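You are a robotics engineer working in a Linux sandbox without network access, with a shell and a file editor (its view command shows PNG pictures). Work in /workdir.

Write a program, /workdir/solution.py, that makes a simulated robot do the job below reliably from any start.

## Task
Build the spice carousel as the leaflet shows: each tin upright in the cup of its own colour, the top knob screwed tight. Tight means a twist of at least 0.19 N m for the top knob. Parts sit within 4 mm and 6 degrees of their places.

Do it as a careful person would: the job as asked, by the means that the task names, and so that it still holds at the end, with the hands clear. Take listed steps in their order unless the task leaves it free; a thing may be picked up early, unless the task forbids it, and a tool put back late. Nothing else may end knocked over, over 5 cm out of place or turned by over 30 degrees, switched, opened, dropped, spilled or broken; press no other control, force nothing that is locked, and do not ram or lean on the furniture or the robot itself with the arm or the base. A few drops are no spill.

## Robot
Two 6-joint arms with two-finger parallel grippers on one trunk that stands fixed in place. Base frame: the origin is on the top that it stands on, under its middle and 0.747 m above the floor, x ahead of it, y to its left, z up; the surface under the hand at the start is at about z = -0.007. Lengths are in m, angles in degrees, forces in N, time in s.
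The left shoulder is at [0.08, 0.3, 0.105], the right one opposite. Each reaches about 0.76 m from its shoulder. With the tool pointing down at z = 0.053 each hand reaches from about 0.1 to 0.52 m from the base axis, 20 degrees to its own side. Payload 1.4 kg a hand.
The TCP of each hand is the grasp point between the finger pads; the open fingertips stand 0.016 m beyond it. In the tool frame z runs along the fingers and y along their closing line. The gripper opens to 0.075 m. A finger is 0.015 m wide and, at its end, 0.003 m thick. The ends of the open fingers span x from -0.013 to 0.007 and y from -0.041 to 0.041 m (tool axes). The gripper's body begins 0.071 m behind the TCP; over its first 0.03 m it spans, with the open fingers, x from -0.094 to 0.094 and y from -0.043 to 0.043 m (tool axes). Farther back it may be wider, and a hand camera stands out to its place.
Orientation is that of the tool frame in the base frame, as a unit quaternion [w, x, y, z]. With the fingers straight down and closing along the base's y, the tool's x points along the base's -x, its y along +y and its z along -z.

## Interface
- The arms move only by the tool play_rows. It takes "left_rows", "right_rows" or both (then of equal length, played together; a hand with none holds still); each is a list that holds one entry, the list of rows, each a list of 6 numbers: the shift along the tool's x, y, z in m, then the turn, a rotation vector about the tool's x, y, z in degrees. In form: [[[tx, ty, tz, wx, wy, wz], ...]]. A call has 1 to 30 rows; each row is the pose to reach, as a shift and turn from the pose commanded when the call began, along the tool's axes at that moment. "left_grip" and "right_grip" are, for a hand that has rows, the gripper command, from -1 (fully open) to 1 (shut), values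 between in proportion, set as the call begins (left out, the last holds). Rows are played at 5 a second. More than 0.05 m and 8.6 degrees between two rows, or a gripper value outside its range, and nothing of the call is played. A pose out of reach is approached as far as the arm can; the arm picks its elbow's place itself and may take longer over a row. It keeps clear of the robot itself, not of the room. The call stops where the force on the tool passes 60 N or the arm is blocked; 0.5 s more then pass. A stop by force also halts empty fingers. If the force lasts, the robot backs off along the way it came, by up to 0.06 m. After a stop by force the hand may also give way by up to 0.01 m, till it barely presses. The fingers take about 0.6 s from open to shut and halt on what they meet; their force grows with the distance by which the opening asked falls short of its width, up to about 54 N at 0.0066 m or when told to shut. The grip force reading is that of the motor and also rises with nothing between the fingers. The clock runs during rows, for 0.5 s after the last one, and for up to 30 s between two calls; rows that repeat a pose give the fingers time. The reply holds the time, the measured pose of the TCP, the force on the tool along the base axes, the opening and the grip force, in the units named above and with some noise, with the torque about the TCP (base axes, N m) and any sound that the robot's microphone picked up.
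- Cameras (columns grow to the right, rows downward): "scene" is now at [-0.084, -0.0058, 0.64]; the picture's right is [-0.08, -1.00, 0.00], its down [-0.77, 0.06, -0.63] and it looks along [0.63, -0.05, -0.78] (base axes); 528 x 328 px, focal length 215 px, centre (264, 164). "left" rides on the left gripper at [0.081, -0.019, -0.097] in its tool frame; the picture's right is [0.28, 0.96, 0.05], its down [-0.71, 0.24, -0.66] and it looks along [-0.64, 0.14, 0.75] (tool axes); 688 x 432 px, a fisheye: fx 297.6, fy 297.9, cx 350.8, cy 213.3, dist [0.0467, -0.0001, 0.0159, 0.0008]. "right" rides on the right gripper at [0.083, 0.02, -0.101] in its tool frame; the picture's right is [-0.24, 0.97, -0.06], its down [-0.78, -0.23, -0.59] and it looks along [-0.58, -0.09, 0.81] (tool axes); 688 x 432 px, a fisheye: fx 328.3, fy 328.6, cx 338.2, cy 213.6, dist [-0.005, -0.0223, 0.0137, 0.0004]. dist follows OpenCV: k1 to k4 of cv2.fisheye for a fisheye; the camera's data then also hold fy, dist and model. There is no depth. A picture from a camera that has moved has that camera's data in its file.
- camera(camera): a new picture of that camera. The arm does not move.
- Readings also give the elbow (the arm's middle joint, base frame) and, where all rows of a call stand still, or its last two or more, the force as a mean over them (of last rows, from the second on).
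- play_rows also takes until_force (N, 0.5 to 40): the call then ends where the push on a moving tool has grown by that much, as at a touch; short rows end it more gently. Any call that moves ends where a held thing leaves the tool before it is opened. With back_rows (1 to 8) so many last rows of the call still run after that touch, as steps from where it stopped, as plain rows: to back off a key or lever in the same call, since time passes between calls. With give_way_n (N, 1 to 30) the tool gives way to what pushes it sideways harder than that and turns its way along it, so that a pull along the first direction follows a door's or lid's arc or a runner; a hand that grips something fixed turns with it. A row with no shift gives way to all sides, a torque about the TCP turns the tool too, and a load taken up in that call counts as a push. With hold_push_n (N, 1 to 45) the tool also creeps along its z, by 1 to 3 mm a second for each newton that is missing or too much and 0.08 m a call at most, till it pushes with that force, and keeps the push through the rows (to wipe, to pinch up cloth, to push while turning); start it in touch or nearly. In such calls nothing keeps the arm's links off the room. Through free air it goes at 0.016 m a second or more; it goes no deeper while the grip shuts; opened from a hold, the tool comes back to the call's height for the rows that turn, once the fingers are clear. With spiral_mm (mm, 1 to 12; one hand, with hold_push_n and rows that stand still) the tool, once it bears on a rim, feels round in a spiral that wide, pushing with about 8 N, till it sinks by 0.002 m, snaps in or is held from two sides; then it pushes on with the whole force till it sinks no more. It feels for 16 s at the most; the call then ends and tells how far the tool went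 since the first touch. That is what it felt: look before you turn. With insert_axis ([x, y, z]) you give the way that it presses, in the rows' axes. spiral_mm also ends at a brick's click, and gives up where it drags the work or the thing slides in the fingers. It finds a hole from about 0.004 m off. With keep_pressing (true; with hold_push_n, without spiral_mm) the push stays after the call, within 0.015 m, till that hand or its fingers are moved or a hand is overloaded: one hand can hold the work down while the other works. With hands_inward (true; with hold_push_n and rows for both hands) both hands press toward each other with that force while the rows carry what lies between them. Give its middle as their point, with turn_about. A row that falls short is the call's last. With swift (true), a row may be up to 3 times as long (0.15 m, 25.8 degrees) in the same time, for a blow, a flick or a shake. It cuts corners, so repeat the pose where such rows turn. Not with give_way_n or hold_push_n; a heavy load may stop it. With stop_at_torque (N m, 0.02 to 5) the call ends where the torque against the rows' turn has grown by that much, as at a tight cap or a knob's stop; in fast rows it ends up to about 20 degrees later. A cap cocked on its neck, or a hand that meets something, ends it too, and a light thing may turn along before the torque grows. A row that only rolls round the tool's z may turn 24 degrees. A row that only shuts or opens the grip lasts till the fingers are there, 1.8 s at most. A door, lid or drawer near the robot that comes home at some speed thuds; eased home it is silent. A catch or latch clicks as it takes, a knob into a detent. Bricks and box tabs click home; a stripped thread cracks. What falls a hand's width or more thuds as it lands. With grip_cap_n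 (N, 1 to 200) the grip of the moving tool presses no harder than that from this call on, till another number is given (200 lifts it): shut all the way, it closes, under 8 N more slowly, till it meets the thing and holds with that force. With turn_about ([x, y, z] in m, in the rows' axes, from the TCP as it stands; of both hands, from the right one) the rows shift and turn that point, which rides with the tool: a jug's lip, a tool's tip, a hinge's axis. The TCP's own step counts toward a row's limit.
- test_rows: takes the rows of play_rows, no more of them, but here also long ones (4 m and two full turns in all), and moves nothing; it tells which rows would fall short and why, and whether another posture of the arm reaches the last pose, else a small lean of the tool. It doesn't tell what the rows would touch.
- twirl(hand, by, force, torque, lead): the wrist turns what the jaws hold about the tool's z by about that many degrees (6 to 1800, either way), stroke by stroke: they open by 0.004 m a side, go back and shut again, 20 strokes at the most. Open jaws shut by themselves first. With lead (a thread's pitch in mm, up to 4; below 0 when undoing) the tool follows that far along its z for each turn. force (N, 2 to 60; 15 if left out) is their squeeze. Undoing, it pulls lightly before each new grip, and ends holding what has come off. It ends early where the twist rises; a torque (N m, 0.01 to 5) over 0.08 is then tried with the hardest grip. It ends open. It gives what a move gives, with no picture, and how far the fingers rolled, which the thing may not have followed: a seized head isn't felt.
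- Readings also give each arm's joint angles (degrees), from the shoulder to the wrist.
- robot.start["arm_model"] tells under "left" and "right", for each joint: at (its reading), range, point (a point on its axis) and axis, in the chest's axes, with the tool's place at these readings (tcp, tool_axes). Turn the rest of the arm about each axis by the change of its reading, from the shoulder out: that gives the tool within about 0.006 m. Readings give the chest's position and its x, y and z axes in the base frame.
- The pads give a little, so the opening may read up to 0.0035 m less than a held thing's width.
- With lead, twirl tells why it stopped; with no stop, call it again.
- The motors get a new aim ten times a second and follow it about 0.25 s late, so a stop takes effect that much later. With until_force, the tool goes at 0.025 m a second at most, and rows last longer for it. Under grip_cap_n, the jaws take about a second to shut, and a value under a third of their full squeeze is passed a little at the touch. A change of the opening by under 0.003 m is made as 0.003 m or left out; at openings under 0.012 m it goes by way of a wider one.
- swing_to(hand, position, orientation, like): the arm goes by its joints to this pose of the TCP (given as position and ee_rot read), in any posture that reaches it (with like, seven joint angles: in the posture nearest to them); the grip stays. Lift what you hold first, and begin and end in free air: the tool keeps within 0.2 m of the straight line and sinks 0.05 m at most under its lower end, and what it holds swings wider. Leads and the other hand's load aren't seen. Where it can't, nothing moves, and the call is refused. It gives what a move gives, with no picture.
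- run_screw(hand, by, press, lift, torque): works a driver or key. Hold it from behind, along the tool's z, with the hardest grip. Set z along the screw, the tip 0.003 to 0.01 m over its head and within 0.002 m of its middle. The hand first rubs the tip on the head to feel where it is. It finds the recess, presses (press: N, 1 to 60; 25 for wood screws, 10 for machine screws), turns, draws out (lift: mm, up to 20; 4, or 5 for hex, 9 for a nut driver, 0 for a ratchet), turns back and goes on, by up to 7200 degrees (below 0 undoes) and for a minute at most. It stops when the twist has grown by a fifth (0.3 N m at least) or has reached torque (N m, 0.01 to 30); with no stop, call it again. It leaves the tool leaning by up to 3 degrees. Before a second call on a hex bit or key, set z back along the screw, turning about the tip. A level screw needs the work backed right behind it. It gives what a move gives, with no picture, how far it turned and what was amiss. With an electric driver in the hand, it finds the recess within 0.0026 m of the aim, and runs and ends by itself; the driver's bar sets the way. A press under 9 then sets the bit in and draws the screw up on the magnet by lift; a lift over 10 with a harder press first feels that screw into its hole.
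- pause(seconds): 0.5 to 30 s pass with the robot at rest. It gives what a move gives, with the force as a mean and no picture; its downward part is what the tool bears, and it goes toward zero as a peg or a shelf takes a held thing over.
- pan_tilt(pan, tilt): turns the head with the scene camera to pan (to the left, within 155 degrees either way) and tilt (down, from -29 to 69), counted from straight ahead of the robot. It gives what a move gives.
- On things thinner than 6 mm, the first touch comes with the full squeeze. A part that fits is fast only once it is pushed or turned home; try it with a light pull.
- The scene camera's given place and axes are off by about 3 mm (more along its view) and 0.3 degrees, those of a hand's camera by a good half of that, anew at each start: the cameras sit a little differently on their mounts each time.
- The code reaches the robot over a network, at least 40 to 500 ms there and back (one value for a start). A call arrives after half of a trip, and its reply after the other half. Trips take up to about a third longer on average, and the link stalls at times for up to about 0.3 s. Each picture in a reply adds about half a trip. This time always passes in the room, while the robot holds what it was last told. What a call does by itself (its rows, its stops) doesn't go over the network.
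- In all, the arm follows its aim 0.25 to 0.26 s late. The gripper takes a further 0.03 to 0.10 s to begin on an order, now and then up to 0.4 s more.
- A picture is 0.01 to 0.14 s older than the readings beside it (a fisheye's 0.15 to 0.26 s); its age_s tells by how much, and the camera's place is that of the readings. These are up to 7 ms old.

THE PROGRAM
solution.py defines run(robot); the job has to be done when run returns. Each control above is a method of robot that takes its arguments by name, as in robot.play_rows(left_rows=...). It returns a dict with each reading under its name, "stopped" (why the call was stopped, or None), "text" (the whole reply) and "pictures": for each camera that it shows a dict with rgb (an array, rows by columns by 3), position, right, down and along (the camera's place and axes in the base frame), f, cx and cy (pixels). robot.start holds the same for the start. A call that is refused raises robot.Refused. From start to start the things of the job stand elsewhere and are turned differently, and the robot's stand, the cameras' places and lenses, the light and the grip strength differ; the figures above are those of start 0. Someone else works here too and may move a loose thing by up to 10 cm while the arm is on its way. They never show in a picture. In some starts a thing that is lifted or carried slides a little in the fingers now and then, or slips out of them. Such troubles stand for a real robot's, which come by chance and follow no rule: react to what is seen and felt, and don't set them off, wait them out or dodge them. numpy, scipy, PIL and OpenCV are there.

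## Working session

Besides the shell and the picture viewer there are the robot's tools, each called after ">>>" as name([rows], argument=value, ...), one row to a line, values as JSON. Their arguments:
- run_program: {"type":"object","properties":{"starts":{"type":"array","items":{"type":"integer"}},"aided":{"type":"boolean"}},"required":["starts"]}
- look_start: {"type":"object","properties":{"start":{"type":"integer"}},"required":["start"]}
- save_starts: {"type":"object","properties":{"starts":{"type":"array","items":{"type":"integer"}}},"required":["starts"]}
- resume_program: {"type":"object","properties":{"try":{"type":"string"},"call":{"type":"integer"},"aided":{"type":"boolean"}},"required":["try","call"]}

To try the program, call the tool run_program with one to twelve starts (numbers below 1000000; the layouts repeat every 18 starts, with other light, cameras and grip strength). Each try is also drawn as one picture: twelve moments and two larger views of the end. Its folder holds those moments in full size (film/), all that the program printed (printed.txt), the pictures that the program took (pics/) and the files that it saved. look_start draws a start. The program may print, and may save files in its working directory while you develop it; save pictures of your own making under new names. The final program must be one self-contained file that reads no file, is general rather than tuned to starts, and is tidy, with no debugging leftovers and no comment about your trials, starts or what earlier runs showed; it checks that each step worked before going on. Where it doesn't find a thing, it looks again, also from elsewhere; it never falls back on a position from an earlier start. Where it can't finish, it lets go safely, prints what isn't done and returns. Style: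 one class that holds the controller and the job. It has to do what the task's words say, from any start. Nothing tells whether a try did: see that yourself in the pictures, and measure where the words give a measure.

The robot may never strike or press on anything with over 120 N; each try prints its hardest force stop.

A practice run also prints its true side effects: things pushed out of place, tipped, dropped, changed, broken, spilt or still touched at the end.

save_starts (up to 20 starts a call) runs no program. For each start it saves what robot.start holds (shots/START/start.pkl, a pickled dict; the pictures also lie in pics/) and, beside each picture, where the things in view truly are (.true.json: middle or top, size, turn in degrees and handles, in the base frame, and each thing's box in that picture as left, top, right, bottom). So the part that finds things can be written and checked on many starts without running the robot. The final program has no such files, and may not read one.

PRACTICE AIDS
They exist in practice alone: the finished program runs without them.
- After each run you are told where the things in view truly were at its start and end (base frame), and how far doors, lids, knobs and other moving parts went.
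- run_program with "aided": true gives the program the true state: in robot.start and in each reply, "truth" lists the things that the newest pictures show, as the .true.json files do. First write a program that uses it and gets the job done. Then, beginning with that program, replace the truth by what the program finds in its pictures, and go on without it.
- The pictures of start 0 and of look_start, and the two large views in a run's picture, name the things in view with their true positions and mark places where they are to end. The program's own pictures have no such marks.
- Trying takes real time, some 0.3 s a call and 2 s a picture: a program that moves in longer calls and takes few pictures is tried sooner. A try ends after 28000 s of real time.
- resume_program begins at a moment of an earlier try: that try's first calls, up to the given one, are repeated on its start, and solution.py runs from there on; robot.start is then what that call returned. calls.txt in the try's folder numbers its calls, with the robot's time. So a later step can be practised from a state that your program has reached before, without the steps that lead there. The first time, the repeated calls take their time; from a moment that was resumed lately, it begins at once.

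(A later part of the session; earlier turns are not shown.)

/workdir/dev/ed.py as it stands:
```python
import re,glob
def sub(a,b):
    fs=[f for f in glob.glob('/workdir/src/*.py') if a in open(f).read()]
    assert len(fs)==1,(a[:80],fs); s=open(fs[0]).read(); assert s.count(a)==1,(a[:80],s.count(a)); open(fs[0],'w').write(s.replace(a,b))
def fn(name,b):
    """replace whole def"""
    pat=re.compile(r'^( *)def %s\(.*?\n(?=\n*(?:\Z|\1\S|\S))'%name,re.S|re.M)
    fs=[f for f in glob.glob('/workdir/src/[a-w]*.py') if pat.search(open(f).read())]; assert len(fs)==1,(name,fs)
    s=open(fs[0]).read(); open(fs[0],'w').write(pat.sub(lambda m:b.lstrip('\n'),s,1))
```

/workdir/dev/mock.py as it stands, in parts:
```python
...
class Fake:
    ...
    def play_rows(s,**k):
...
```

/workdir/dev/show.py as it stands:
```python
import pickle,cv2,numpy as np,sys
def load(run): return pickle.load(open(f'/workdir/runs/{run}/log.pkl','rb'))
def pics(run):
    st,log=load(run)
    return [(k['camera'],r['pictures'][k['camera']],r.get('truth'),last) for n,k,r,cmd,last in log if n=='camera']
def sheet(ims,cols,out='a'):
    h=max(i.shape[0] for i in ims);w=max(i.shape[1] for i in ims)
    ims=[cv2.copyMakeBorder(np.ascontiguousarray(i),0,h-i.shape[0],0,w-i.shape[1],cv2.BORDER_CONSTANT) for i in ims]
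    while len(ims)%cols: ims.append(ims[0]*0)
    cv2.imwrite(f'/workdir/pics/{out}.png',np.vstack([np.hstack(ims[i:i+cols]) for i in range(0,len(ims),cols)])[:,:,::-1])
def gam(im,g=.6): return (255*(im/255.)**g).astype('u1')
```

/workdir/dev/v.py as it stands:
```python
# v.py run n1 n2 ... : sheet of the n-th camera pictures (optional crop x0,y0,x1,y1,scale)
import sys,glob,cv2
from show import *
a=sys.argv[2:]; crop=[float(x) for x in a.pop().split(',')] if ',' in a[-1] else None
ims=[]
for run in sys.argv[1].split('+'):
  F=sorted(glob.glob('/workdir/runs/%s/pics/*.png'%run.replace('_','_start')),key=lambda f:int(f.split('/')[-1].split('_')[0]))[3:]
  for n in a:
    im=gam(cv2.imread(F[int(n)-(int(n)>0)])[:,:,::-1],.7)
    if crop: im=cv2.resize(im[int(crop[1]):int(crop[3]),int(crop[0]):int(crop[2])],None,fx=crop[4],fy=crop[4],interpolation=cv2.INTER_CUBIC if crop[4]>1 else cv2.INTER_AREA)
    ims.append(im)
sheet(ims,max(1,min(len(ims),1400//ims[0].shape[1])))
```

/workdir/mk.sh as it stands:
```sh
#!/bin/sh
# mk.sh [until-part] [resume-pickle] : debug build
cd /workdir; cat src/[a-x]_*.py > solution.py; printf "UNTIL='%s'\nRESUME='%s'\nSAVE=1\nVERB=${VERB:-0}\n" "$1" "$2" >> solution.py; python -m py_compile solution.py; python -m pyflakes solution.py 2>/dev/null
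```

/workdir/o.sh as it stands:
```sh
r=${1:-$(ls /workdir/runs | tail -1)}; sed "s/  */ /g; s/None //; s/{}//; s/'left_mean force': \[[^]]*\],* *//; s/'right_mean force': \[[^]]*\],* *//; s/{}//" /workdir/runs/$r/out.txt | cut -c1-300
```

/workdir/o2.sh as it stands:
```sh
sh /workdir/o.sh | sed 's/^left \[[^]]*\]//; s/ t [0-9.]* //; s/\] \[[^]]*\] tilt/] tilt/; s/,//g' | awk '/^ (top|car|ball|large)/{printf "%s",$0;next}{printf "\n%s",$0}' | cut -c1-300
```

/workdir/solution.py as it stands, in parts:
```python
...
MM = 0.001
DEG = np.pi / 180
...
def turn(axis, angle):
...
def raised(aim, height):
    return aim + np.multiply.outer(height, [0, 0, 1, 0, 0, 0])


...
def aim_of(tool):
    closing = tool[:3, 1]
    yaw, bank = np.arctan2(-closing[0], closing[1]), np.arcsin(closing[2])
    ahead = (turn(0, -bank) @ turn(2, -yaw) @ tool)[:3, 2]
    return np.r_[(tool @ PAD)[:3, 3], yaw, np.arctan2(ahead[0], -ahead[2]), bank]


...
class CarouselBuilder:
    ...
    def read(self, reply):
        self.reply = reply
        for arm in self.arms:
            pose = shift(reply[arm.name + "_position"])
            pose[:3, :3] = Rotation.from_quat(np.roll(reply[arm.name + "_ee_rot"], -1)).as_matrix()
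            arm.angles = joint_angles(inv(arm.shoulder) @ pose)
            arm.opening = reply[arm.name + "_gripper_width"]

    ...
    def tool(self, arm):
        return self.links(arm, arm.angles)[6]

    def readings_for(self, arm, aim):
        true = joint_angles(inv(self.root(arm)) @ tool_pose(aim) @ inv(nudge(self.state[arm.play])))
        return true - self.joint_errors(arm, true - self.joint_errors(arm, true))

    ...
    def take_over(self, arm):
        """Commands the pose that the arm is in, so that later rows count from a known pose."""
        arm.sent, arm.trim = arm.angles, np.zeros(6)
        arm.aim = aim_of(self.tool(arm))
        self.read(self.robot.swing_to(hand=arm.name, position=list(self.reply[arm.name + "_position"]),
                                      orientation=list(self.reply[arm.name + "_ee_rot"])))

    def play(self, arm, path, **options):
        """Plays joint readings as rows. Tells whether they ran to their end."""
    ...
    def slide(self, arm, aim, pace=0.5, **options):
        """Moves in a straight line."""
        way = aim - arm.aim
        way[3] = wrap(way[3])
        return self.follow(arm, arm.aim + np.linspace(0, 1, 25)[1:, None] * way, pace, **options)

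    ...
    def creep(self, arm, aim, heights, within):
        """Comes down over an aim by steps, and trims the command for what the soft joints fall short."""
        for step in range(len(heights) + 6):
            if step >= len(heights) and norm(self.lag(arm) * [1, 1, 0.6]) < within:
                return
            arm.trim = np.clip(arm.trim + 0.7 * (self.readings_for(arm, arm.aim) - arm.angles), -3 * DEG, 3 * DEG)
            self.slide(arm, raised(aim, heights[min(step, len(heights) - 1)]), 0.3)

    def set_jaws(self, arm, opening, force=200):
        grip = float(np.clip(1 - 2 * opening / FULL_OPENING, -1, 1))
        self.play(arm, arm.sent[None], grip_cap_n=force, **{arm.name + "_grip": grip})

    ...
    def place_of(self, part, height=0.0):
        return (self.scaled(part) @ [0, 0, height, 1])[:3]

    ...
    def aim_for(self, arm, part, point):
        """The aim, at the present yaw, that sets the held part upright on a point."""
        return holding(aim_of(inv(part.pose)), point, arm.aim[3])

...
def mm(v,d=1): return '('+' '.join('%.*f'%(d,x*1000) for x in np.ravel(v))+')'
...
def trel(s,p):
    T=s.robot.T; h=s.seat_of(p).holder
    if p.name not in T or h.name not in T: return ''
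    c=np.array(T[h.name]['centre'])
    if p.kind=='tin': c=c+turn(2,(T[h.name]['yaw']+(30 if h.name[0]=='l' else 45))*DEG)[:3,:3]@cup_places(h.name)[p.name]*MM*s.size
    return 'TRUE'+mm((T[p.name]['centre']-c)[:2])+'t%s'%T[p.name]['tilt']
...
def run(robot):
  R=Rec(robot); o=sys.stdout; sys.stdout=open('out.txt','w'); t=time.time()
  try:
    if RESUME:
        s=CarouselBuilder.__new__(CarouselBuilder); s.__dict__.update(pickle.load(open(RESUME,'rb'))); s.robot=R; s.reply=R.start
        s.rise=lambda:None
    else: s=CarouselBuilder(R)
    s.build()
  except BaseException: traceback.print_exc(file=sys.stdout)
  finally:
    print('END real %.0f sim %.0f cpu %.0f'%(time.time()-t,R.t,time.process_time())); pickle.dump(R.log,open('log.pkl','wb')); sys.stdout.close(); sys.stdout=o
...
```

```bash
cd /workdir; head -52 runs/018*/out.txt | cut -c1-120
```

```text
hook step AttributeError("Can't get local object 'run.<locals>.<lambda>'")
   0    0  insert left ball race (274 167 30)(-30 44 0)
   4  154   spot ball r 0.74 #2 E(-7.5 -3.3 1.9)t2 (-4 -0 12)(0 44 -0)
   7  158   creep 3 lag (-0.6 -0.1 -0.2) TRUE(-2.0 2.0)t0
   8  160    h (182.8) depth (8.6) lag (-0.1 -0.3 0.4) F [1.4, -0.3, -0.8]
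0 (0.0 0.0 0.0) est (0.1 -0.3 -8.6) TRUE(-1.0 1.0)t0 [1.4, -0.3, -0.8]
((1, 0), 2) (0.8 -0.0 0.5) est (0.9 -0.3 -8.1) TRUE(0.0 1.0)t0 [-0.6, -0.4, -0.8]
((1, 0), 4) (2.4 -0.0 -0.6) est (2.5 -0.3 -9.2) TRUE(1.0 0.0)t0 [0.4, 0.5, -1.4]
((1, 0), 7) (3.2 0.0 -0.6) est (3.2 -0.3 -9.2) TRUE(1.0 0.0)t0 [-2.1, 0.7, -1.1]
c (1.2 0.2 0.6) est (1.3 -0.1 -7.9) TRUE(0.0 1.0)t0 [0.4, -0.9, -0.5]
((-1, 0), 2) (-0.2 0.2 -0.1) est (-0.0 -0.1 -8.6) TRUE(-1.0 1.0)t0 [-0.3, -0.9, -0.1]
((-1, 0), 4) (-0.2 0.1 0.0) est (-0.1 -0.2 -8.5) TRUE(-1.0 1.0)t0 [2.2, -0.8, -0.8]
((-1, 0), 7) (-0.4 -0.2 -0.1) est (-0.1 -0.5 -8.6) TRUE(-1.0 1.0)t1 [2.4, -2.1, -0.7]
c (0.8 0.4 -1.7) est (1.0 0.1 -10.2) TRUE(0.0 1.0)t0 [0.1, -0.1, -2.2]
((0, 1), 2) (0.7 1.5 -1.6) est (0.8 1.2 -10.1) TRUE(0.0 2.0)t0 [-0.7, -0.5, -1.1]
((0, 1), 4) (0.7 1.9 -1.5) est (0.9 1.5 -10.1) TRUE(0.0 2.0)t1 [-1.1, -0.9, -1.7]
((0, 1), 7) (0.6 2.1 -1.3) est (0.7 1.6 -9.9) TRUE(0.0 2.0)t1 [0.1, -1.7, -1.9]
c (0.9 -0.1 -1.5) est (1.1 -0.4 -10.0) TRUE(0.0 1.0)t0 [0.7, 0.6, -1.9]
((0, -1), 2) (0.4 -1.9 -1.8) est (0.5 -2.2 -10.4) TRUE(-2.0 0.0)t0 [-0.3, 0.2, -1.2]
((0, -1), 4) (0.4 -2.6 -1.7) est (0.5 -2.9 -10.3) TRUE(-2.0 -1.0)t0 [1.4, 0.5, -1.4]
((0, -1), 7) (0.4 -3.1 -1.7) est (0.5 -3.2 -10.3) TRUE(-2.0 -1.0)t1 [0.8, 1.2, -1.2]
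c (0.5 -0.0 -1.7) est (0.6 -0.3 -10.3) TRUE(-1.0 1.0)t0 [-0.5, 0.8, -2.3]
ros (1.2 -0.1 -2.5) est (1.3 -0.4 -11.1) TRUE(0.0 1.0)t0 [0.3, -0.6, -1.4]
ros (0.2 -0.2 -3.6) est (0.4 -0.6 -12.2) TRUE(-1.0 1.0)t0 [0.7, 1.3, -0.4]
ros (-0.1 -0.6 -3.8) est (0.2 -0.9 -12.3) TRUE(-1.0 1.0)t1 [0.5, 1.1, -2.1]
ros (0.8 -0.5 -5.6) est (1.1 -0.8 -14.1) TRUE(-1.0 0.0)t1 [-1.3, 1.0, -0.1]
ros (0.9 -0.2 -5.8) est (1.2 -0.5 -14.3) TRUE(-1.0 0.0)t1 [-1.7, 0.6, 1.5]
ros (1.1 -0.0 -5.9) est (1.4 -0.3 -14.4) TRUE(0.0 0.0)t1 [-0.5, -0.9, 0.7]
ros (1.6 -0.7 -6.4) est (2.0 -1.0 -14.9) TRUE(0.0 0.0)t2 [-0.2, 0.0, 1.7]
ros (1.5 -0.8 -6.7) est (2.0 -1.1 -15.1) TRUE(0.0 0.0)t2 [-1.0, 2.2, 3.3]
((1, 0), 2) (1.6 -0.7 -6.8) est (2.1 -1.1 -15.2) TRUE(0.0 0.0)t2 [-3.8, 2.2, 3.8]
((1, 0), 4) (2.0 -1.0 -7.9) est (2.5 -1.4 -16.4) TRUE(0.0 0.0)t2 [-4.2, 3.4, 2.9]
((1, 0), 7) (2.7 -0.8 -8.7) est (3.0 -1.2 -17.2) TRUE(0.0 0.0)t2 [-6.2, 3.7, 4.0]
c (1.5 -1.0 -6.5) est (2.0 -1.4 -15.0) TRUE(0.0 0.0)t2 [-0.2, 2.6, 3.9]
((-1, 0), 2) (1.4 -0.9 -6.5) est (1.9 -1.3 -14.9) TRUE(0.0 0.0)t2 [-0.6, -0.3, 2.3]
((-1, 0), 4) (1.3 -0.7 -6.6) est (1.9 -1.0 -15.0) TRUE(0.0 0.0)t2 [0.3, -0.8, 2.0]
((-1, 0), 7) (1.1 -0.8 -6.6) est (1.7 -1.2 -15.0) TRUE(0.0 0.0)t3 [1.9, -0.9, 0.4]
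c (1.4 -0.8 -6.7) est (2.0 -1.2 -15.1) TRUE(0.0 0.0)t3 [-2.3, 2.3, 1.8]
((0, 1), 2) (1.6 0.1 -7.1) est (2.2 -0.2 -15.5) TRUE(0.0 0.0)t3 [-3.2, 0.8, 2.6]
((0, 1), 4) (1.6 0.6 -6.9) est (2.1 0.1 -15.4) TRUE(0.0 0.0)t3 [-5.0, 0.0, 1.9]
((0, 1), 7) (1.6 0.8 -6.6) est (2.1 0.2 -15.0) TRUE(0.0 0.0)t3 [-2.2, -1.1, 2.3]
c (1.6 -1.0 -6.8) est (2.1 -1.3 -15.2) TRUE(0.0 0.0)t2 [-3.3, 2.5, 3.2]
((0, -1), 2) (1.5 -1.3 -6.8) est (2.1 -1.6 -15.2) TRUE(0.0 0.0)t2 [-2.0, 1.8, 1.9]
((0, -1), 4) (1.5 -1.5 -6.8) est (2.0 -1.7 -15.3) TRUE(0.0 0.0)t2 [-1.7, 2.1, 2.6]
((0, -1), 7) (1.4 -2.5 -6.7) est (2.0 -2.5 -15.1) TRUE(0.0 0.0)t3 [-1.1, 2.8, 2.5]
c (1.3 -0.3 -6.9) est (1.8 -0.6 -15.3) TRUE(0.0 0.0)t2 [-3.0, 1.3, 2.2]
Traceback (most recent call last):
  File "solution.py", line 1488, in run
    s.build()
    ~~~~~~~^^
  File "solution.py", line 1408, in build
    self.step()
```

```bash
cd /workdir; grep -c "ball" runs/0{07,08,09,10,11}*/out.txt; sh o2.sh 008_start20 | tail -32 | cut -c1-200; cd dev; python v.py 017_19 24 25 250,60,400,210,4.5
```

```text
runs/007_start20/out.txt:0
runs/008_start20/out.txt:0
runs/009_start20/out.txt:0
runs/010_start20/out.txt:0
runs/011_start20/out.txt:0
c (1.6 -1.0 -6.8) est (2.1 -1.3 -15.2) TRUE(0.0 0.0)t2 [-3.3 2.5 3.2]
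((0 -1) 2) (1.5 -1.3 -6.8) est (2.1 -1.6 -15.2) TRUE(0.0 0.0)t2 [-2.0 1.8 1.9]
((0 -1) 4) (1.5 -1.5 -6.8) est (2.0 -1.7 -15.3) TRUE(0.0 0.0)t2 [-1.7 2.1 2.6]
((0 -1) 7) (1.4 -2.5 -6.7) est (2.0 -2.5 -15.1) TRUE(0.0 0.0)t3 [-1.1 2.8 2.5]
c (1.3 -0.3 -6.9) est (1.8 -0.6 -15.3) TRUE(0.0 0.0)t2 [-3.0 1.3 2.2]
Traceback (most recent call last):
 File "solution.py" line 1488 in run
 s.build()
 ~~~~~~~^^
 File "solution.py" line 1408 in build
 self.step()
 ~~~~~~~~~^^
 File "solution.py" line 1454 in g
 r=f(s*a**k)
 File "solution.py" line 1389 in step
 return self.deliver(arm part)
 ~~~~~~~~~~~~^^^^^^^^^^^
 File "solution.py" line 1382 in deliver
 return self.insert(arm part aim)
 ~~~~~~~~~~~^^^^^^^^^^^^^^^^
 File "solution.py" line 1454 in g
 r=f(s*a**k)
 File "solution.py" line 1209 in insert
 if all(self.lower(arm part max(depth - step 0)) for step in (0.026 0.05)[:1 + (depth > 0.026)]):
 ~~~^^^^^^^^^^^^^^^^^^^^^^^^^^^^^^^^^^^^^^^^^^^^^^^^^^^^^^^^^^^^^^^^^^^^^^^^^^^^^^^^^^^^^^^^^^^^^
 File "solution.py" line 1209 in <genexpr>
 if all(self.lower(arm part max(depth - step 0)) for step in (0.026 0.05)[:1 + (depth > 0.026)]):
 ~~~~~~~~~~^^^^^^^^^^^^^^^^^^^^^^^^^^^^^^^^^
 File "solution.py" line 1509 in lower
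 raise KeyboardInterrupt
KeyboardInterrupt
END real 100 sim 255 cpu 1
```

View /workdir/pics/a.png

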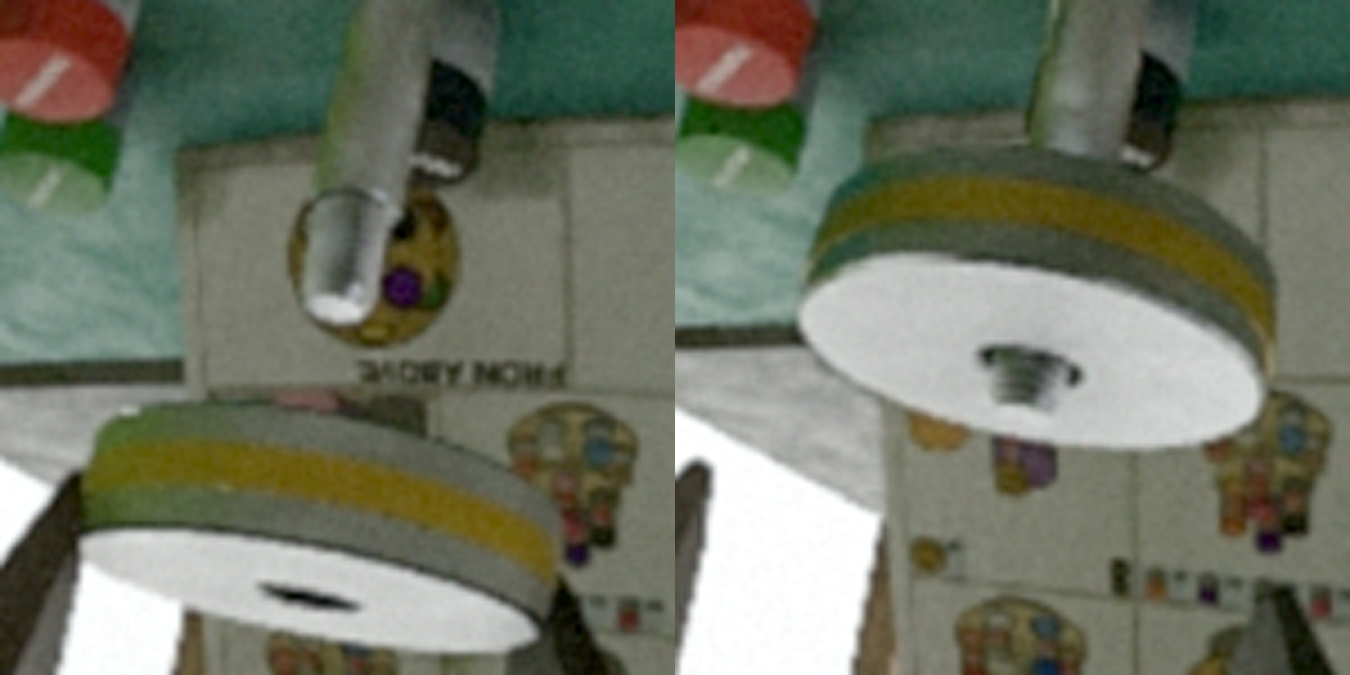

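```bash
cd /workdir; grep -l "ball" runs/00[2-9]*/solution.py runs/01[0-3]*/solution.py; grep -l thud runs/*/out.txt runs/*/printed.txt; sed -n '/^def run/,$p' runs/006_start37/solution.py | cut -c1-200; sh o.sh 006_start37 | sed 's/^left \[[^]]*\]//; s/,//g; s/ T \[.*//' | cut -c1-110 | tail -62
```

```text
runs/006_start37/solution.py
runs/006_start37/out.txt
runs/008_start20/out.txt
def run(robot):
  b=X(robot); o=sys.stdout; sys.stdout=open('out.txt','w'); h='left'
  try:
    b.move('right',[.42,-.3,.15],ori(0,15)); b.jmove('right',[.2,-.05,.15],ori(60,25))
    b.jmove('right',[.14,.03,.075],ori(90,25),hold=1); b.cam('right')
    b.jmove('right',[.215,-.13,.085],ori(60,25),hold=1); b.cam('right')
    b.jmove('right',[.375,.05,.08],ori(60,25),hold=1); b.cam('right')
    b.jmove('right',[.25,.03,.2],ori(65,45),hold=1); b.cam('right')
    b.move(h,[.42,.33,.15],ori(0,15))
    b.move(h,[.45,.36,.11],ori(0,15),hold=1); b.cam(h)
    b.move(h,[.42,.36,.08],ori(0,35),hold=1); b.cam(h)
    c,t=b.T('ball'); R=ori(-20,25)
    b.move(h,[*c[:2],.08],R,hold=1); b.cam(h)
    b.move(h,c+[-.002,.002,.012],R,v=.015,hold=1); b.cam(h)
    b.rel(h,[0,0,0],grip=1,grip_cap_n=15); b.tell('ball')
    b.rel(h,[0,0,.1],hold=1); b.tell('ball'); b.cam(h)
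    post,t=b.T('car'); top=t['foot_top_z'][1]
    b.jmove(h,[.33,.3,.23],R); b.move(h,[*post[:2],top+.03],R); b.tell('ball')
    b.servo(h,'ball',post); b.cam(h); b.cam('right')
    for i in range(4): b.rel(h,[0,0,-.008],v=.004); b.tell('ball'); b.tell('car')
    b.cam(h); b.cam('right')
    b.rel(h,[0,0,-.05],v=.008); b.tell('ball'); b.tell('car'); b.cam(h); b.cam('right')
    b.rel(h,[0,0,0],grip=-1); b.tell('ball')
    b.rel(h,[0,0,.09]); b.tell('ball')
    c,t=b.T('large'); R=ori(68,32)
    b.jmove(h,[*c[:2],.24],R); b.move(h,[*c[:2],.12],ori(68,10),hold=1); b.cam(h)
    b.move(h,[*c[:2],.07],R,grip=-.2,hold=1); b.cam(h)
    b.move(h,[*c[:2],.021],R,v=.015,hold=1); b.cam(h)
    b.rel(h,[0,0,0],grip=1,grip_cap_n=200); b.tell('large')
    b.rel(h,[0,0,.1],v=.02,hold=1); b.tell('large'); b.cam(h)
    b.rel(h,[0,0,.135],v=.02); R=ori(-20,32)
    b.jmove(h,[*post[:2],top+.045],R); b.tell('large')
    b.servo(h,'large',post); b.cam(h); b.cam('right')
    for i in range(5): b.rel(h,[0,0,-.008],v=.004); b.tell('large'); b.tell('car')
    b.cam(h); b.cam('right')
    b.rel(h,[0,0,-.06],v=.008); b.tell('large'); b.tell('car'); b.cam(h); b.cam('right')
    b.rel(h,[0,0,0],grip=-.2); b.tell('large')
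    b.rel(h,[0,0,.1]); b.tell('large'); b.cam(h)
  finally:
    b.save(); sys.stdout.close(); sys.stdout=o
 err [-0.7 -1.2 -4.6] [0.5 0.8 0.1] F [-0.2 -0.8 -0.4]
 ball [0.284 0.169 0.215] [0.209 0.222] tilt 1 yaw -26.0
 err [-0.7 -0.2 -4.6] [0.5 0.8 0.1] F [-0.2 0.4 -1.3]
 ball [0.284 0.169 0.215] [0.209 0.222] tilt 1 yaw -26.0
 err [-1.7 1.8 -1.4] [0.4 0.6 0.1] F [1.1 -0.6 2.4]
 ball [0.284 0.171 0.211] [0.204 0.217] tilt 1 yaw -26.0
 car [0.284 0.168 0.097] [-0.01 0.204] tilt 0 yaw -93.0
 err [-2.1 1.7 6.1] [-0.4 -0.7 0. ] F [-0.8 0.6 5.2]
 ball [0.284 0.171 0.211] [0.204 0.217] tilt 1 yaw -26.0
 car [0.284 0.168 0.097] [-0.01 0.204] tilt 0 yaw -93.0
 err [-2.7 1.1 13.7] [-1.3 -2.3 -0.1] F [-2.0 1.0 9.6]
 ball [0.284 0.171 0.211] [0.203 0.218] tilt 3 yaw -26.0
 car [0.284 0.168 0.097] [-0.01 0.204] tilt 0 yaw -93.0
 err [-2. 1.8 21. ] [-1.7 -3.2 -0.1] F [-2.7 2.8 11.5]
 ball [0.284 0.171 0.21] [0.203 0.218] tilt 2 yaw -26.0
 car [0.284 0.168 0.097] [-0.01 0.204] tilt 0 yaw -93.0
 err [-2.1 -1.4 -2.7] [ 0.2 1. -0.2] F [0.4 0.0 0.2]
 ball [0.284 0.168 0.137] [0.128 0.145] tilt 4 yaw -25.0
 car [0.284 0.168 0.097] [-0.01 0.204] tilt 0 yaw -93.0
 err [-1.2 -2. -2.3] [ 0. 0.8 -0.2] F [-0.4 -1.1 0.2]
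 ball [0.284 0.168 0.016] [0.009 0.022] tilt 0 yaw -25.0
 err [ 0. -2.2 -2.1] [-0.1 0. -0.2] F [-1.2 0.5 -2.3]
 ball [0.284 0.168 0.016] [0.009 0.022] tilt 0 yaw -25.0
 err [ 1.7 -1.9 -0.5] [-0. 0.1 -0.2] F [0.5 0.7 0.9]
 err [ 3.7 -1.7 4.7] [ 0.6 -0.4 0. ] F [-0.3 1.1 0.5]
 err [ 1.9 -0.9 -1.2] [ 0.1 0.2 -0.2] F [-0.8 -1.1 -1.3]
 err [1.6 0.6 1.4] [ 0.1 0.1 -0.2] F [-0.4 -0.7 0.2]
 err [0.5 2.4 1.4] [ 0.7 0.3 -0.3] F [0.2 -0.2 0.2]
 large [0.161 0.554 0.01] [-0.01 0.03] tilt 0 yaw -178.0
 err [-0.5 -4.8 -7.4] [-1.5 1. -0.2] F [0.3 0.9 -2.8]
 large [0.16 0.548 0.101] [0.077 0.125] tilt 3 yaw -179.0
 err [ 0.8 -4.4 -7. ] [-1.3 0.8 0. ] F [-0.1 -0.4 -3.2]
 err [-5.4 -0.7 -7.2] [ 0.7 1.4 -0. ] F [0.3 -0.9 -0.5]
 large [0.274 0.165 0.232] [0.21 0.254] tilt 1 yaw 93.0
 err [-7.3 0.1 -9. ] [1.1 1.7 0.1] F [-0.7 -0.7 -3.3]
 large [0.282 0.169 0.231] [0.207 0.254] tilt 2 yaw 93.0
 err [-6.2 1. -8.1] [1. 1.8 0.1] F [-0.2 0.3 -2.6]
 large [0.285 0.168 0.231] [0.208 0.255] tilt 2 yaw 93.0
 err [-5.3 1. -7.2] [1. 1.6 0.1] F [-0.2 -0.9 -1.0]
 large [0.286 0.168 0.232] [0.209 0.256] tilt 2 yaw 93.0
 err [-3.7 1.6 -5.5] [ 1. 1.7 -0. ] F [0.6 -0.5 -0.7]
 large [0.287 0.169 0.226] [0.203 0.249] tilt 2 yaw 93.0
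 car [0.284 0.168 0.097] [-0.01 0.204] tilt 0 yaw -93.0
 err [-4.1 1.4 -0.6] [ 0.5 0.8 -0. ] F [-1.3 -0.1 2.5]
 large [0.287 0.169 0.223] [0.203 0.244] tilt 1 yaw 93.0
 car [0.284 0.168 0.097] [-0.01 0.204] tilt 0 yaw -93.0
 err [-3.2 1.5 7.1] [-0.1 -0.3 -0.2] F [-1.8 0.6 5.4]
 large [0.287 0.169 0.223] [0.203 0.243] tilt 1 yaw 93.0
 car [0.284 0.168 0.097] [-0.01 0.204] tilt 0 yaw -93.0
 err [-3.3 1.5 14.8] [-1. -1.6 -0.2] F [-3.7 0.8 9.3]
 large [0.287 0.169 0.223] [0.2 0.246] tilt 2 yaw 92.0
 car [0.284 0.168 0.097] [-0.01 0.204] tilt 0 yaw -93.0
 err [ 0. -0.3 22.5] [-2.2 -3.3 -0.2] F [-5.8 2.4 13.3]
 large [0.291 0.167 0.224] [0.197 0.25] tilt 3 yaw 91.0
 car [0.284 0.168 0.097] [-0.01 0.204] tilt 0 yaw -93.0
 err [ 37.8 -19.5 41.4] [ -6. -11.8 0.5] F [5.8 -2.2 9.0]
 large [0.328 0.15 0.19] [0.088 0.291] tilt 42 yaw 86.0
 car [0.284 0.168 0.097] [-0.01 0.204] tilt 0 yaw -93.0
 err [ 38.7 -19.9 39.5] [ -5.9 -11.5 0.7] F [5.7 -2.3 7.5]
 large [0.33 0.151 0.186] [0.082 0.29] tilt 44 yaw 85.0
 err [ 2.9 0.6 -1.7] [ 0.5 -0.2 0.3] F [-0.8 1.7 -1.8]
 large [0.345 0.156 0.095] [-0.029 0.219] tilt 66 yaw 82.0
```

```bash
cd /workdir/dev; python - <<'E'
from ed import *
sub("        s.rise=lambda:None\n","        CarouselBuilder.rise=lambda s:None\n")
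sub("  except BaseException: trace","  except KeyboardInterrupt: pass\n  except BaseException: trace")
E
cd ..; sh mk.sh "large turntable" /workdir/runs/017_start19/st0068.pkl; cat >> solution.py <<'E'
def lower(s,a,p,h):
    R=turn(2,a.aim[3])[:3,:3]
    def at(): return R.T@(s.place_of(p)-s.place_of(s.base,.205))
    def go(x,y,w=.25):
        aim=s.aim_for(a,p,s.place_of(s.base,.205)+R@[x*MM,y*MM,-.012]); s.slide(a,raised(aim,.008),.3); s.creep(a,aim,(.004,.002,0),w*MM)
    for x,y in ((1.4,-.7),(1.0,-.7),(1.8,-.7),(1.4,-.3),(1.4,-1.1),(.6,-.7),(2.2,-.7),(1.4,.1),(1.4,-1.5)):
        go(x,y); o=mm(at())
        for k in range(2): s.slide(a,raised(a.aim,-.005),.1); o+=mm(at())
        print('A',x,y,o,trel(s,p))
    for x,y in ((.4,-.7),(2.4,-.7),(1.4,.3),(1.4,-1.7)):
        go(x,y,.5); o=mm(at()); s.slide(a,raised(a.aim,.006),.1)
        s.play(a,(s.readings_for(a,raised(a.aim,-.022))+a.trim)[None]); a.aim=raised(a.aim,-.022); print('C',x,y,o,mm(at()),trel(s,p),s.reply['left_ft_force'])
    for x,y in ((.4,-.7),(2.4,-.7),(1.4,.3),(1.4,-1.7)):
        go(x,y,.5); o=mm(at()); t=s.robot.t
        s.read(s.robot.play_rows(left_rows=[[[0]*6]*3],hold_push_n=4,spiral_mm=2.5,insert_axis=(-s.tool(a)[2,:3]).tolist()))
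        print('D',x,y,o,mm(at()),trel(s,p),s.reply['left_ft_force'],s.robot.t-t,repr(s.reply['text'][:200])); s.take_over(a)
    raise KeyboardInterrupt
CarouselBuilder.lower=lower
E
```

```text
(no output)
```

>>> resume_program(try="017_start19", call=68, aided=true)

```text
start 19: the program ran to its end; ended at 431 s after 180 calls; force stops 0; side effects: wj spice race is still touched; picture: runs/019_start19/film.png
truly, at the start (base frame, m): carousel base middle [0.284, 0.168, 0.097], turned -93.0 degrees; ball race middle [0.469, 0.22, -0.003], turned -26.0 degrees; paprika tin middle [0.433, -0.02, 0.019], turned -55.0 degrees; turmeric tin middle [0.255, -0.047, 0.019], turned -97.0 degrees; oregano tin middle [0.493, -0.056, 0.019], turned -48.0 degrees; cinnamon tin middle [0.393, -0.103, 0.019], turned -137.0 degrees; poppy tin middle [0.29, -0.247, 0.019], turned -95.0 degrees; garlic tin middle [0.152, 0.215, 0.019], turned -1.0 degrees; large turntable middle [0.161, 0.553, 0.009], turned -177.0 degrees; cumin tin middle [0.534, -0.263, 0.019], turned 16.0 degrees; sumac tin middle [0.31, -0.38, 0.019], turned -111.0 degrees; pepper tin middle [0.488, 0.082, 0.019], turned -127.0 degrees; ginger tin middle [0.136, 0.128, 0.019], turned 92.0 degrees; small turntable middle [0.431, 0.358, 0.02], turned -107.0 degrees; spacer column middle [0.203, -0.146, 0.02], turned 117.0 degrees; brass collar middle [0.364, 0.036, -0.003], turned -143.0 degrees
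truly, at the end (base frame, m): carousel base middle [0.284, 0.168, 0.097], turned -93.0 degrees; ball race middle [0.284, 0.168, 0.143], turned -39.0 degrees; paprika tin middle [0.433, -0.02, 0.019], turned -55.0 degrees; turmeric tin middle [0.255, -0.047, 0.019], turned -97.0 degrees; oregano tin middle [0.493, -0.056, 0.019], turned -48.0 degrees; cinnamon tin middle [0.393, -0.103, 0.019], turned -137.0 degrees; poppy tin middle [0.29, -0.247, 0.019], turned -95.0 degrees; garlic tin middle [0.152, 0.215, 0.019], turned -1.0 degrees; large turntable middle [0.161, 0.553, 0.009], turned -177.0 degrees; cumin tin middle [0.534, -0.263, 0.019], turned 16.0 degrees; sumac tin middle [0.31, -0.38, 0.019], turned -111.0 degrees; pepper tin middle [0.488, 0.082, 0.019], turned -127.0 degrees; ginger tin middle [0.136, 0.128, 0.019], turned 92.0 degrees; small turntable middle [0.431, 0.358, 0.02], turned -107.0 degrees; spacer column middle [0.203, -0.146, 0.02], turned 117.0 degrees; brass collar middle [0.364, 0.036, -0.003], turned -143.0 degrees
```

```bash
cd /workdir; grep -v creep runs/019*/out.txt | cut -c1-320
```

```text
   0    0 STEP ball race size 1.023 cpu 0
   0    0  insert left ball race (274 167 30)(-30 44 0)
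   4  154   spot ball r 0.75 #2 E(-7.9 -3.2 1.8)t2 (-4 -0 12)(0 44 -0)
  11  164    h (183.2) depth (8.2) lag (-0.1 0.3 0.8) F [0.3, 0.4, -0.2]
A 1.4 -0.7 (1.3 -0.8 -12.3)(1.5 -0.5 -13.0)(1.7 -0.9 -14.9) TRUE(0.0 0.0)t1
A 1.0 -0.7 (1.4 -0.7 -1.1)(1.2 -0.8 -6.3)(1.9 -0.7 -10.4) TRUE(0.0 0.0)t1
A 1.8 -0.7 (1.8 -0.8 -11.9)(2.1 -0.5 -14.0)(2.1 -1.0 -14.2) TRUE(0.0 0.0)t1
A 1.4 -0.3 (1.4 -0.2 -11.8)(1.8 -0.2 -14.0)(1.8 -0.5 -14.3) TRUE(0.0 0.0)t2
A 1.4 -1.1 (1.4 -1.2 -12.3)(1.9 -1.5 -14.3)(1.9 -1.0 -14.4) TRUE(0.0 0.0)t1
A 0.6 -0.7 (0.5 -0.7 -12.0)(1.3 -0.6 -14.0)(1.3 -0.7 -14.2) TRUE(-1.0 0.0)t1
A 2.2 -0.7 (2.4 -0.6 -12.2)(1.8 -0.4 -13.8)(1.8 -0.9 -14.1) TRUE(0.0 0.0)t1
A 1.4 0.1 (1.5 0.3 -12.1)(1.6 -0.3 -12.6)(1.6 0.2 -12.8) TRUE(0.0 0.0)t1
A 1.4 -1.5 (1.6 -1.4 -12.1)(1.7 -1.4 -12.1)(1.8 -1.4 -12.4) TRUE(-1.0 -1.0)t1
C 0.4 -0.7 (0.4 -0.5 -12.2) (1.6 -1.1 -16.0) TRUE(0.0 0.0)t2 [-1.1, 1.4, 3.8]
C 2.4 -0.7 (1.2 -0.7 -13.6) (9.9 -0.6 1.1) TRUE(7.0 -4.0)t5 [-1.0, -0.6, 1.9]
C 1.4 0.3 (1.5 0.5 -12.1) (2.9 -0.7 -12.6) TRUE(1.0 0.0)t2 [-3.1, 0.9, 6.6]
C 1.4 -1.7 (1.1 -1.9 -11.7) (2.7 -2.4 -12.9) TRUE(0.0 -1.0)t2 [-4.8, 1.5, 7.0]
!! STOP stopped in row 3 (left hand): it sank and bears again, or is held from two sides; the commanded pose is now the measured one
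D 0.4 -0.7 (0.6 -0.5 -12.1) (2.2 -1.0 -14.9) TRUE(0.0 0.0)t2 [-2.6, -1.0, 1.9] 9.899999999999977 'time: 339.2\nleft_position: [0.2792, 0.1742, 0.208]\nleft_ee_rot: [0.38, 0.257, 0.882, -0.107]\nleft_ft_force: [-2.6, -1.0, 1.9]\nleft_mean force: [-3.1, 1.24, 4.16]\nleft_torque: [0.03, 0.01, 0.02]\nleft_g'
D 2.4 -0.7 (2.8 -1.0 -12.0) (4.4 1.7 -15.2) TRUE(1.0 0.0)t5 [-7.1, 3.0, 6.3] 17.69999999999999 'time: 370.3\nleft_position: [0.2831, 0.1767, 0.2073]\nleft_ee_rot: [0.377, 0.27, 0.875, -0.139]\nleft_ft_force: [-7.1, 3.0, 6.3]\nleft_mean force: [-3.87, 0.22, 4.54]\nleft_torque: [-0.03, -0.02, -0.04]\nle'
D 1.4 0.3 (1.4 0.7 -12.4) (1.8 1.2 -14.7) TRUE(0.0 1.0)t4 [-1.6, -0.8, 3.3] 17.5 'time: 400.8\nleft_position: [0.2807, 0.1779, 0.2077]\nleft_ee_rot: [0.383, 0.302, 0.861, -0.144]\nleft_ft_force: [-1.6, -0.8, 3.3]\nleft_mean force: [-3.31, -0.93, 4.34]\nleft_torque: [-0.07, 0.05, -0.06]\n'
D 1.4 -1.7 (1.1 -2.2 -12.4) (1.2 0.2 -67.1) TRUE(0.0 0.0)t2 [0.4, -2.2, 0.3] 15.5 'time: 429.9\nleft_position: [0.2799, 0.1763, 0.1559]\nleft_ee_rot: [0.369, 0.318, 0.863, -0.135]\nleft_ft_force: [0.4, -2.2, 0.3]\nleft_mean force: [-0.65, -0.42, 3.02]\nleft_torque: [-0.01, -0.03, -0.01]\n'
END real 249 sim 431 cpu 1
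```

```bash
cd /workdir/dev; python - <<'E'
import pickle,numpy as np
L=pickle.load(open('/workdir/runs/019_start19/log.pkl','rb'))
o=[]
for i in range(10,len(L)):
    n,k,r=L[i]; t=[t for t in r.get('truth') or [] if t['name']=='ball race']
    if t and 'left_position' in r and t[0]['centre'][2]<.1995: o.append('%d:%.1f/%.0f/F%.0f'%(i,r['left_position'][2]*1000,t[0]['centre'][2]*1000,r['left_ft_force'][2]))
print(*o)
print([t for t in r['truth'] if t['name'] in('ball race','carousel base')])
print([l for l in L[-2][2]['text'].split('\n') if not l.startswith(('left_','right_','chest','head','truth'))][:6])
E
```

```text
15:211.0/198/F-0 16:210.2/197/F1 17:208.3/196/F2 18:209.5/196/F-6 19:209.6/196/F-6 20:209.8/196/F-6 21:209.8/196/F-6 22:209.9/196/F-7 23:209.9/196/F-6 24:209.9/196/F-8 25:210.0/196/F-6 33:211.9/199/F0 34:211.9/199/F-1 35:211.4/198/F-0 36:209.2/196/F0 37:208.9/196/F4 41:211.0/198/F-1 42:211.0/198/F-1 43:211.0/198/F-1 44:211.4/198/F-1 45:209.2/196/F1 46:208.8/196/F3 50:212.1/199/F-1 51:212.1/199/F-0 52:211.0/198/F-1 53:208.9/196/F0 54:208.7/196/F4 55:209.9/196/F-4 59:211.2/198/F0 60:211.3/198/F-1 61:211.4/198/F-0 62:211.4/198/F0 63:211.3/198/F0 64:209.2/196/F1 65:208.9/196/F3 66:209.7/196/F-4 70:211.8/199/F-0 71:211.8/199/F-1 72:211.0/198/F-1 73:211.0/198/F-1 74:211.0/198/F-1 75:211.0/198/F-1 76:209.4/196/F3 77:209.1/196/F3 81:211.5/198/F-2 82:211.6/198/F0 83:211.1/198/F-0 84:211.1/198/F-0 85:210.5/198/F1 86:210.2/198/F2 90:211.1/198/F-0 91:211.2/198/F-1 92:211.2/198/F-1 93:210.8/198/F-0 94:211.2/198/F-1 95:211.1/198/F1 96:210.7/198/F5 100:211.4/198/F0 101:210.5/197/F-0 102:210.5/197/F-0 103:210.5/197/F-1 104:210.5/197/F-1 105:210.8/198/F-1 106:211.1/198/F-2 108:207.1/195/F4 109:208.8/195/F-7 110:209.0/195/F-5 111:209.2/195/F-6 112:209.3/195/F-6 113:209.4/195/F-8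 114:209.4/196/F-7 115:209.6/196/F-8 116:209.6/196/F-10 117:209.6/196/F-9 118:209.7/196/F-8 124:212.3/199/F-0 125:211.6/199/F-1 126:211.1/198/F-1 127:211.1/198/F-2 128:211.2/198/F-2 130:210.3/198/F7 134:211.6/199/F-0 135:211.6/199/F-0 137:210.0/198/F7 141:211.2/198/F-1 142:211.2/198/F-0 143:208.0/196/F2 144:208.1/196/F-1 145:209.4/196/F-4 146:209.6/196/F-5 147:209.7/196/F-5 148:209.7/196/F-4 152:212.1/199/F-1 153:212.1/199/F-1 154:211.2/199/F0 155:207.3/198/F6 156:210.1/198/F1 157:211.9/199/F-2 160:211.0/198/F-0 161:211.0/198/F-0 162:210.9/198/F0 163:211.1/198/F-1 164:211.1/198/F-2 165:211.1/198/F-1 166:210.8/198/F-2 167:207.7/197/F3 168:207.7/196/F0 169:209.3/196/F-5 170:209.5/196/F-5 171:209.8/196/F-5 172:209.8/196/F-4 176:211.7/199/F-1 177:211.7/199/F-1 178:210.8/198/F-0 179:155.9/144/F0 180:155.3/143/F-1
[{'name': 'carousel base', 'centre': [0.284, 0.168, 0.097], 'size': [0.157, 0.157, 0.214], 'yaw': -93.0, 'tilt': 0, 'foot_top_z': [-0.01, 0.204]}, {'name': 'ball race', 'centre': [0.284, 0.168, 0.143], 'size': [0.05, 0.048, 0.013], 'yaw': -39.0, 'tilt': 2, 'foot_top_z': [0.136, 0.15]}]
['time: 429.9', "left joints allow a turn about the tool's z of: [110.0, -140.0]", 'the left tool went since the first touch: [0.0013, 0.0015, -0.0545]']
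```

```bash
cd /workdir; sh mk.sh "large turntable" /workdir/runs/017_start19/st0068.pkl; cat >> solution.py <<'E'
def build(s):
    a=s.left;p=s.parts['ball race']; s.read(s.robot.start); s.take_over(a)
    R=turn(2,a.aim[3])[:3,:3]
    def at(): return R.T@(s.place_of(p)-s.place_of(s.base,.205))
    def rep(t):
        T=s.robot.T['ball race']; print(t,mm(at()),'z%.0f t%d'%(T['centre'][2]*1000,T['tilt']),mm(R.T@s.reply.get('left_mean force',s.reply['left_ft_force'])/1000))
    def mv(d):
        s.slide(a,a.aim+np.r_[R@d*MM,0,0,0],.1); s.play(a,np.tile(a.sent,(3,1))); rep(d)
    rep(0)
    for d in ((4,0,0),(2,0,0),(-10,0,0),(-2,0,0),(6,0,0),(0,4,0),(0,2,0),(0,-10,0),(0,-2,0),(0,6,0),(0,0,30),(0,0,10)): mv(d)
    for lim in (.189,.193,.196):
        for i in range(10):
            if s.robot.T['ball race']['centre'][2]>=lim: break
            mv((0,0,3))
        for i in range(3): mv((0,0,-4))
    raise KeyboardInterrupt
CarouselBuilder.build=build
E
```

```text
(no output)
```

>>> resume_program(try="019_start19", call=248, aided=true)

```text
start 19: the program ran to its end; ended at 531 s after 73 calls; force stops 0; side effects: wj spice race is still touched; picture: runs/020_start19/film.png
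truly, at the start (base frame, m): carousel base middle [0.284, 0.168, 0.097], turned -93.0 degrees; ball race middle [0.469, 0.22, -0.003], turned -26.0 degrees; paprika tin middle [0.433, -0.02, 0.019], turned -55.0 degrees; turmeric tin middle [0.255, -0.047, 0.019], turned -97.0 degrees; oregano tin middle [0.493, -0.056, 0.019], turned -48.0 degrees; cinnamon tin middle [0.393, -0.103, 0.019], turned -137.0 degrees; poppy tin middle [0.29, -0.247, 0.019], turned -95.0 degrees; garlic tin middle [0.152, 0.215, 0.019], turned -1.0 degrees; large turntable middle [0.161, 0.553, 0.009], turned -177.0 degrees; cumin tin middle [0.534, -0.263, 0.019], turned 16.0 degrees; sumac tin middle [0.31, -0.38, 0.019], turned -111.0 degrees; pepper tin middle [0.488, 0.082, 0.019], turned -127.0 degrees; ginger tin middle [0.136, 0.128, 0.019], turned 92.0 degrees; small turntable middle [0.431, 0.358, 0.02], turned -107.0 degrees; spacer column middle [0.203, -0.146, 0.02], turned 117.0 degrees; brass collar middle [0.364, 0.036, -0.003], turned -143.0 degrees
truly, at the end (base frame, m): carousel base middle [0.284, 0.168, 0.097], turned -93.0 degrees; ball race middle [0.283, 0.168, 0.191], turned -39.0 degrees; paprika tin middle [0.433, -0.02, 0.019], turned -55.0 degrees; turmeric tin middle [0.255, -0.047, 0.019], turned -97.0 degrees; oregano tin middle [0.493, -0.056, 0.019], turned -48.0 degrees; cinnamon tin middle [0.393, -0.103, 0.019], turned -137.0 degrees; poppy tin middle [0.29, -0.247, 0.019], turned -95.0 degrees; garlic tin middle [0.152, 0.215, 0.019], turned -1.0 degrees; large turntable middle [0.161, 0.553, 0.009], turned -177.0 degrees; cumin tin middle [0.534, -0.263, 0.019], turned 16.0 degrees; sumac tin middle [0.31, -0.38, 0.019], turned -111.0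 degrees; pepper tin middle [0.488, 0.082, 0.019], turned -127.0 degrees; ginger tin middle [0.136, 0.128, 0.019], turned 92.0 degrees; small turntable middle [0.431, 0.358, 0.02], turned -107.0 degrees; spacer column middle [0.203, -0.146, 0.02], turned 117.0 degrees; brass collar middle [0.364, 0.036, -0.003], turned -143.0 degrees
```

```bash
cd /workdir; tail -1 runs/019*/calls.txt; grep -v creep runs/020*/out.txt | tr -d , | cut -c1-320
```

```text
248 430.8 s swing_to
0 (-2.7 -2.1 -67.3) z143 t2 (-0.1 0.7 -0.1)
(4 0 0) (-2.1 -2.9 -71.4) z138 t1 (-0.1 0.1 -0.9)
(2 0 0) (-1.9 -3.1 -72.4) z137 t1 (-1.4 0.6 -1.4)
(-10 0 0) (-3.2 -1.8 -72.1) z138 t1 (3.8 -0.5 -2.8)
(-2 0 0) (-3.1 -1.8 -72.0) z138 t1 (4.6 -0.3 -3.5)
(6 0 0) (-2.8 -2.3 -71.1) z139 t1 (0.2 0.1 -1.9)
(0 4 0) (-2.8 -1.3 -71.2) z139 t2 (1.5 -1.2 -1.8)
(0 2 0) (-2.8 -1.0 -71.2) z139 t2 (0.6 -1.5 -1.9)
(0 -10 0) (-2.9 -3.3 -71.0) z139 t1 (0.6 1.1 -1.0)
(0 -2 0) (-2.8 -3.5 -71.0) z139 t1 (1.1 1.6 -1.1)
(0 6 0) (-3.1 -1.8 -70.9) z139 t1 (1.9 -0.6 -1.8)
(0 0 30) (-2.9 -2.1 -44.3) z165 t1 (0.3 -0.2 -2.1)
(0 0 10) (-3.0 -2.0 -35.1) z174 t1 (1.2 0.2 -2.3)
(0 0 3) (-3.1 -1.9 -31.3) z178 t1 (0.4 -0.2 -2.0)
(0 0 3) (-3.1 -1.8 -31.1) z178 t1 (1.8 -0.0 -2.9)
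(0 0 3) (-2.8 -2.3 -25.8) z183 t1 (1.9 -0.1 -2.5)
(0 0 3) (-2.6 -1.9 -22.0) z187 t1 (0.2 -0.1 -1.8)
(0 0 3) (-2.8 -1.8 -21.0) z189 t1 (0.5 -0.1 -2.3)
(0 0 -4) (-2.7 -1.9 -21.1) z189 t1 (1.4 -0.3 -0.9)
(0 0 -4) (-2.6 -1.9 -21.4) z188 t1 (0.3 -0.1 -0.1)
(0 0 -4) (-2.8 -2.2 -25.2) z185 t1 (1.2 0.1 -0.4)
(0 0 3) (-2.8 -2.2 -25.2) z185 t1 (0.4 -0.4 -1.2)
(0 0 3) (-2.8 -2.2 -25.0) z185 t1 (0.5 0.2 -2.1)
(0 0 3) (-3.0 -1.9 -24.4) z185 t1 (0.8 0.1 -2.7)
(0 0 3) (-3.0 -2.1 -19.9) z190 t1 (1.0 -0.1 -2.2)
(0 0 3) (-2.9 -2.0 -17.2) z192 t1 (0.6 0.1 -1.8)
(0 0 3) (-3.0 -2.2 -14.8) z195 t1 (1.6 0.4 -1.9)
(0 0 -4) (-3.0 -2.1 -15.0) z195 t1 (1.8 -0.2 -0.8)
(0 0 -4) (-2.8 -2.0 -15.5) z194 t1 (0.8 -0.1 -0.3)
(0 0 -4) (-3.0 -2.2 -18.1) z192 t1 (1.6 -0.4 -0.1)
(0 0 3) (-2.8 -2.7 -18.1) z192 t1 (-0.2 -0.0 -1.3)
(0 0 3) (-3.0 -2.4 -17.9) z192 t1 (1.7 0.1 -2.3)
(0 0 3) (-3.0 -2.3 -17.7) z192 t1 (1.3 0.4 -2.3)
(0 0 3) (-2.9 -2.1 -13.4) z196 t1 (0.7 -0.2 -2.1)
(0 0 -4) (-2.8 -2.6 -13.7) z196 t1 (1.7 -0.1 -0.4)
(0 0 -4) (-2.8 -2.2 -14.8) z195 t1 (1.4 0.2 -0.6)
(0 0 -4) (-3.0 -2.3 -18.9) z191 t1 (1.5 0.1 -0.4)
END real 84 sim 531 cpu 1
```

```bash
cd /workdir; sh mk.sh "large turntable" /workdir/runs/017_start19/st0068.pkl; cat >> solution.py <<'E'
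def lower(s,a,p,h):
    R=turn(2,a.aim[3])[:3,:3]; yaw=a.aim[3]
    def at(): return R.T@(s.place_of(p)-s.place_of(s.base,.205))
    def st():
        T=s.robot.T['ball race']; return ' %.1f/z%.0f/t%d/y%d/F%.0f'%(-at()[2]*1000,T['centre'][2]*1000,T['tilt'],T['yaw'],s.reply['left_ft_force'][2])
    def go(x,y,w=.3):
        for k in range(8):
            if at()[2]>-.011: break
            s.slide(a,raised(a.aim,max(.006,-at()[2]-.010)),.2)
        a.trim=a.trim*0; a.aim=aim_of(s.tool(a)); a.aim[3]=yaw
        aim=s.aim_for(a,p,s.place_of(s.base,.205)+R@[x*MM,y*MM,-.009]); s.creep(a,aim,(.003,0),w*MM); return mm(at())
    s.set_jaws(a,0,200)
    for n in range(3):
      o=go(1.4,-.75); s.slide(a,raised(a.aim,-.012),.1); o+=st()
      for k in range(6):
        if at()[2]<-.024: break
        s.slide(a,a.aim+[0,0,-.001,(1,-2,2,-2,2,-1)[k]*12*DEG,0,0],.5); o+=st()
      print('twist',o)
      o=go(1.4,-.75); s.slide(a,raised(a.aim,-.03),.5); print('fast',o+st())
      o=go(1.4,-.75); s.slide(a,raised(a.aim,-.012),.1); o+=st()
      for k in range(6):
        if at()[2]<-.024: break
        s.slide(a,raised(a.aim,-.005),.1); o+=st()
      print('push',o)
    raise KeyboardInterrupt
CarouselBuilder.lower=lower
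E
```

```text
(no output)
```

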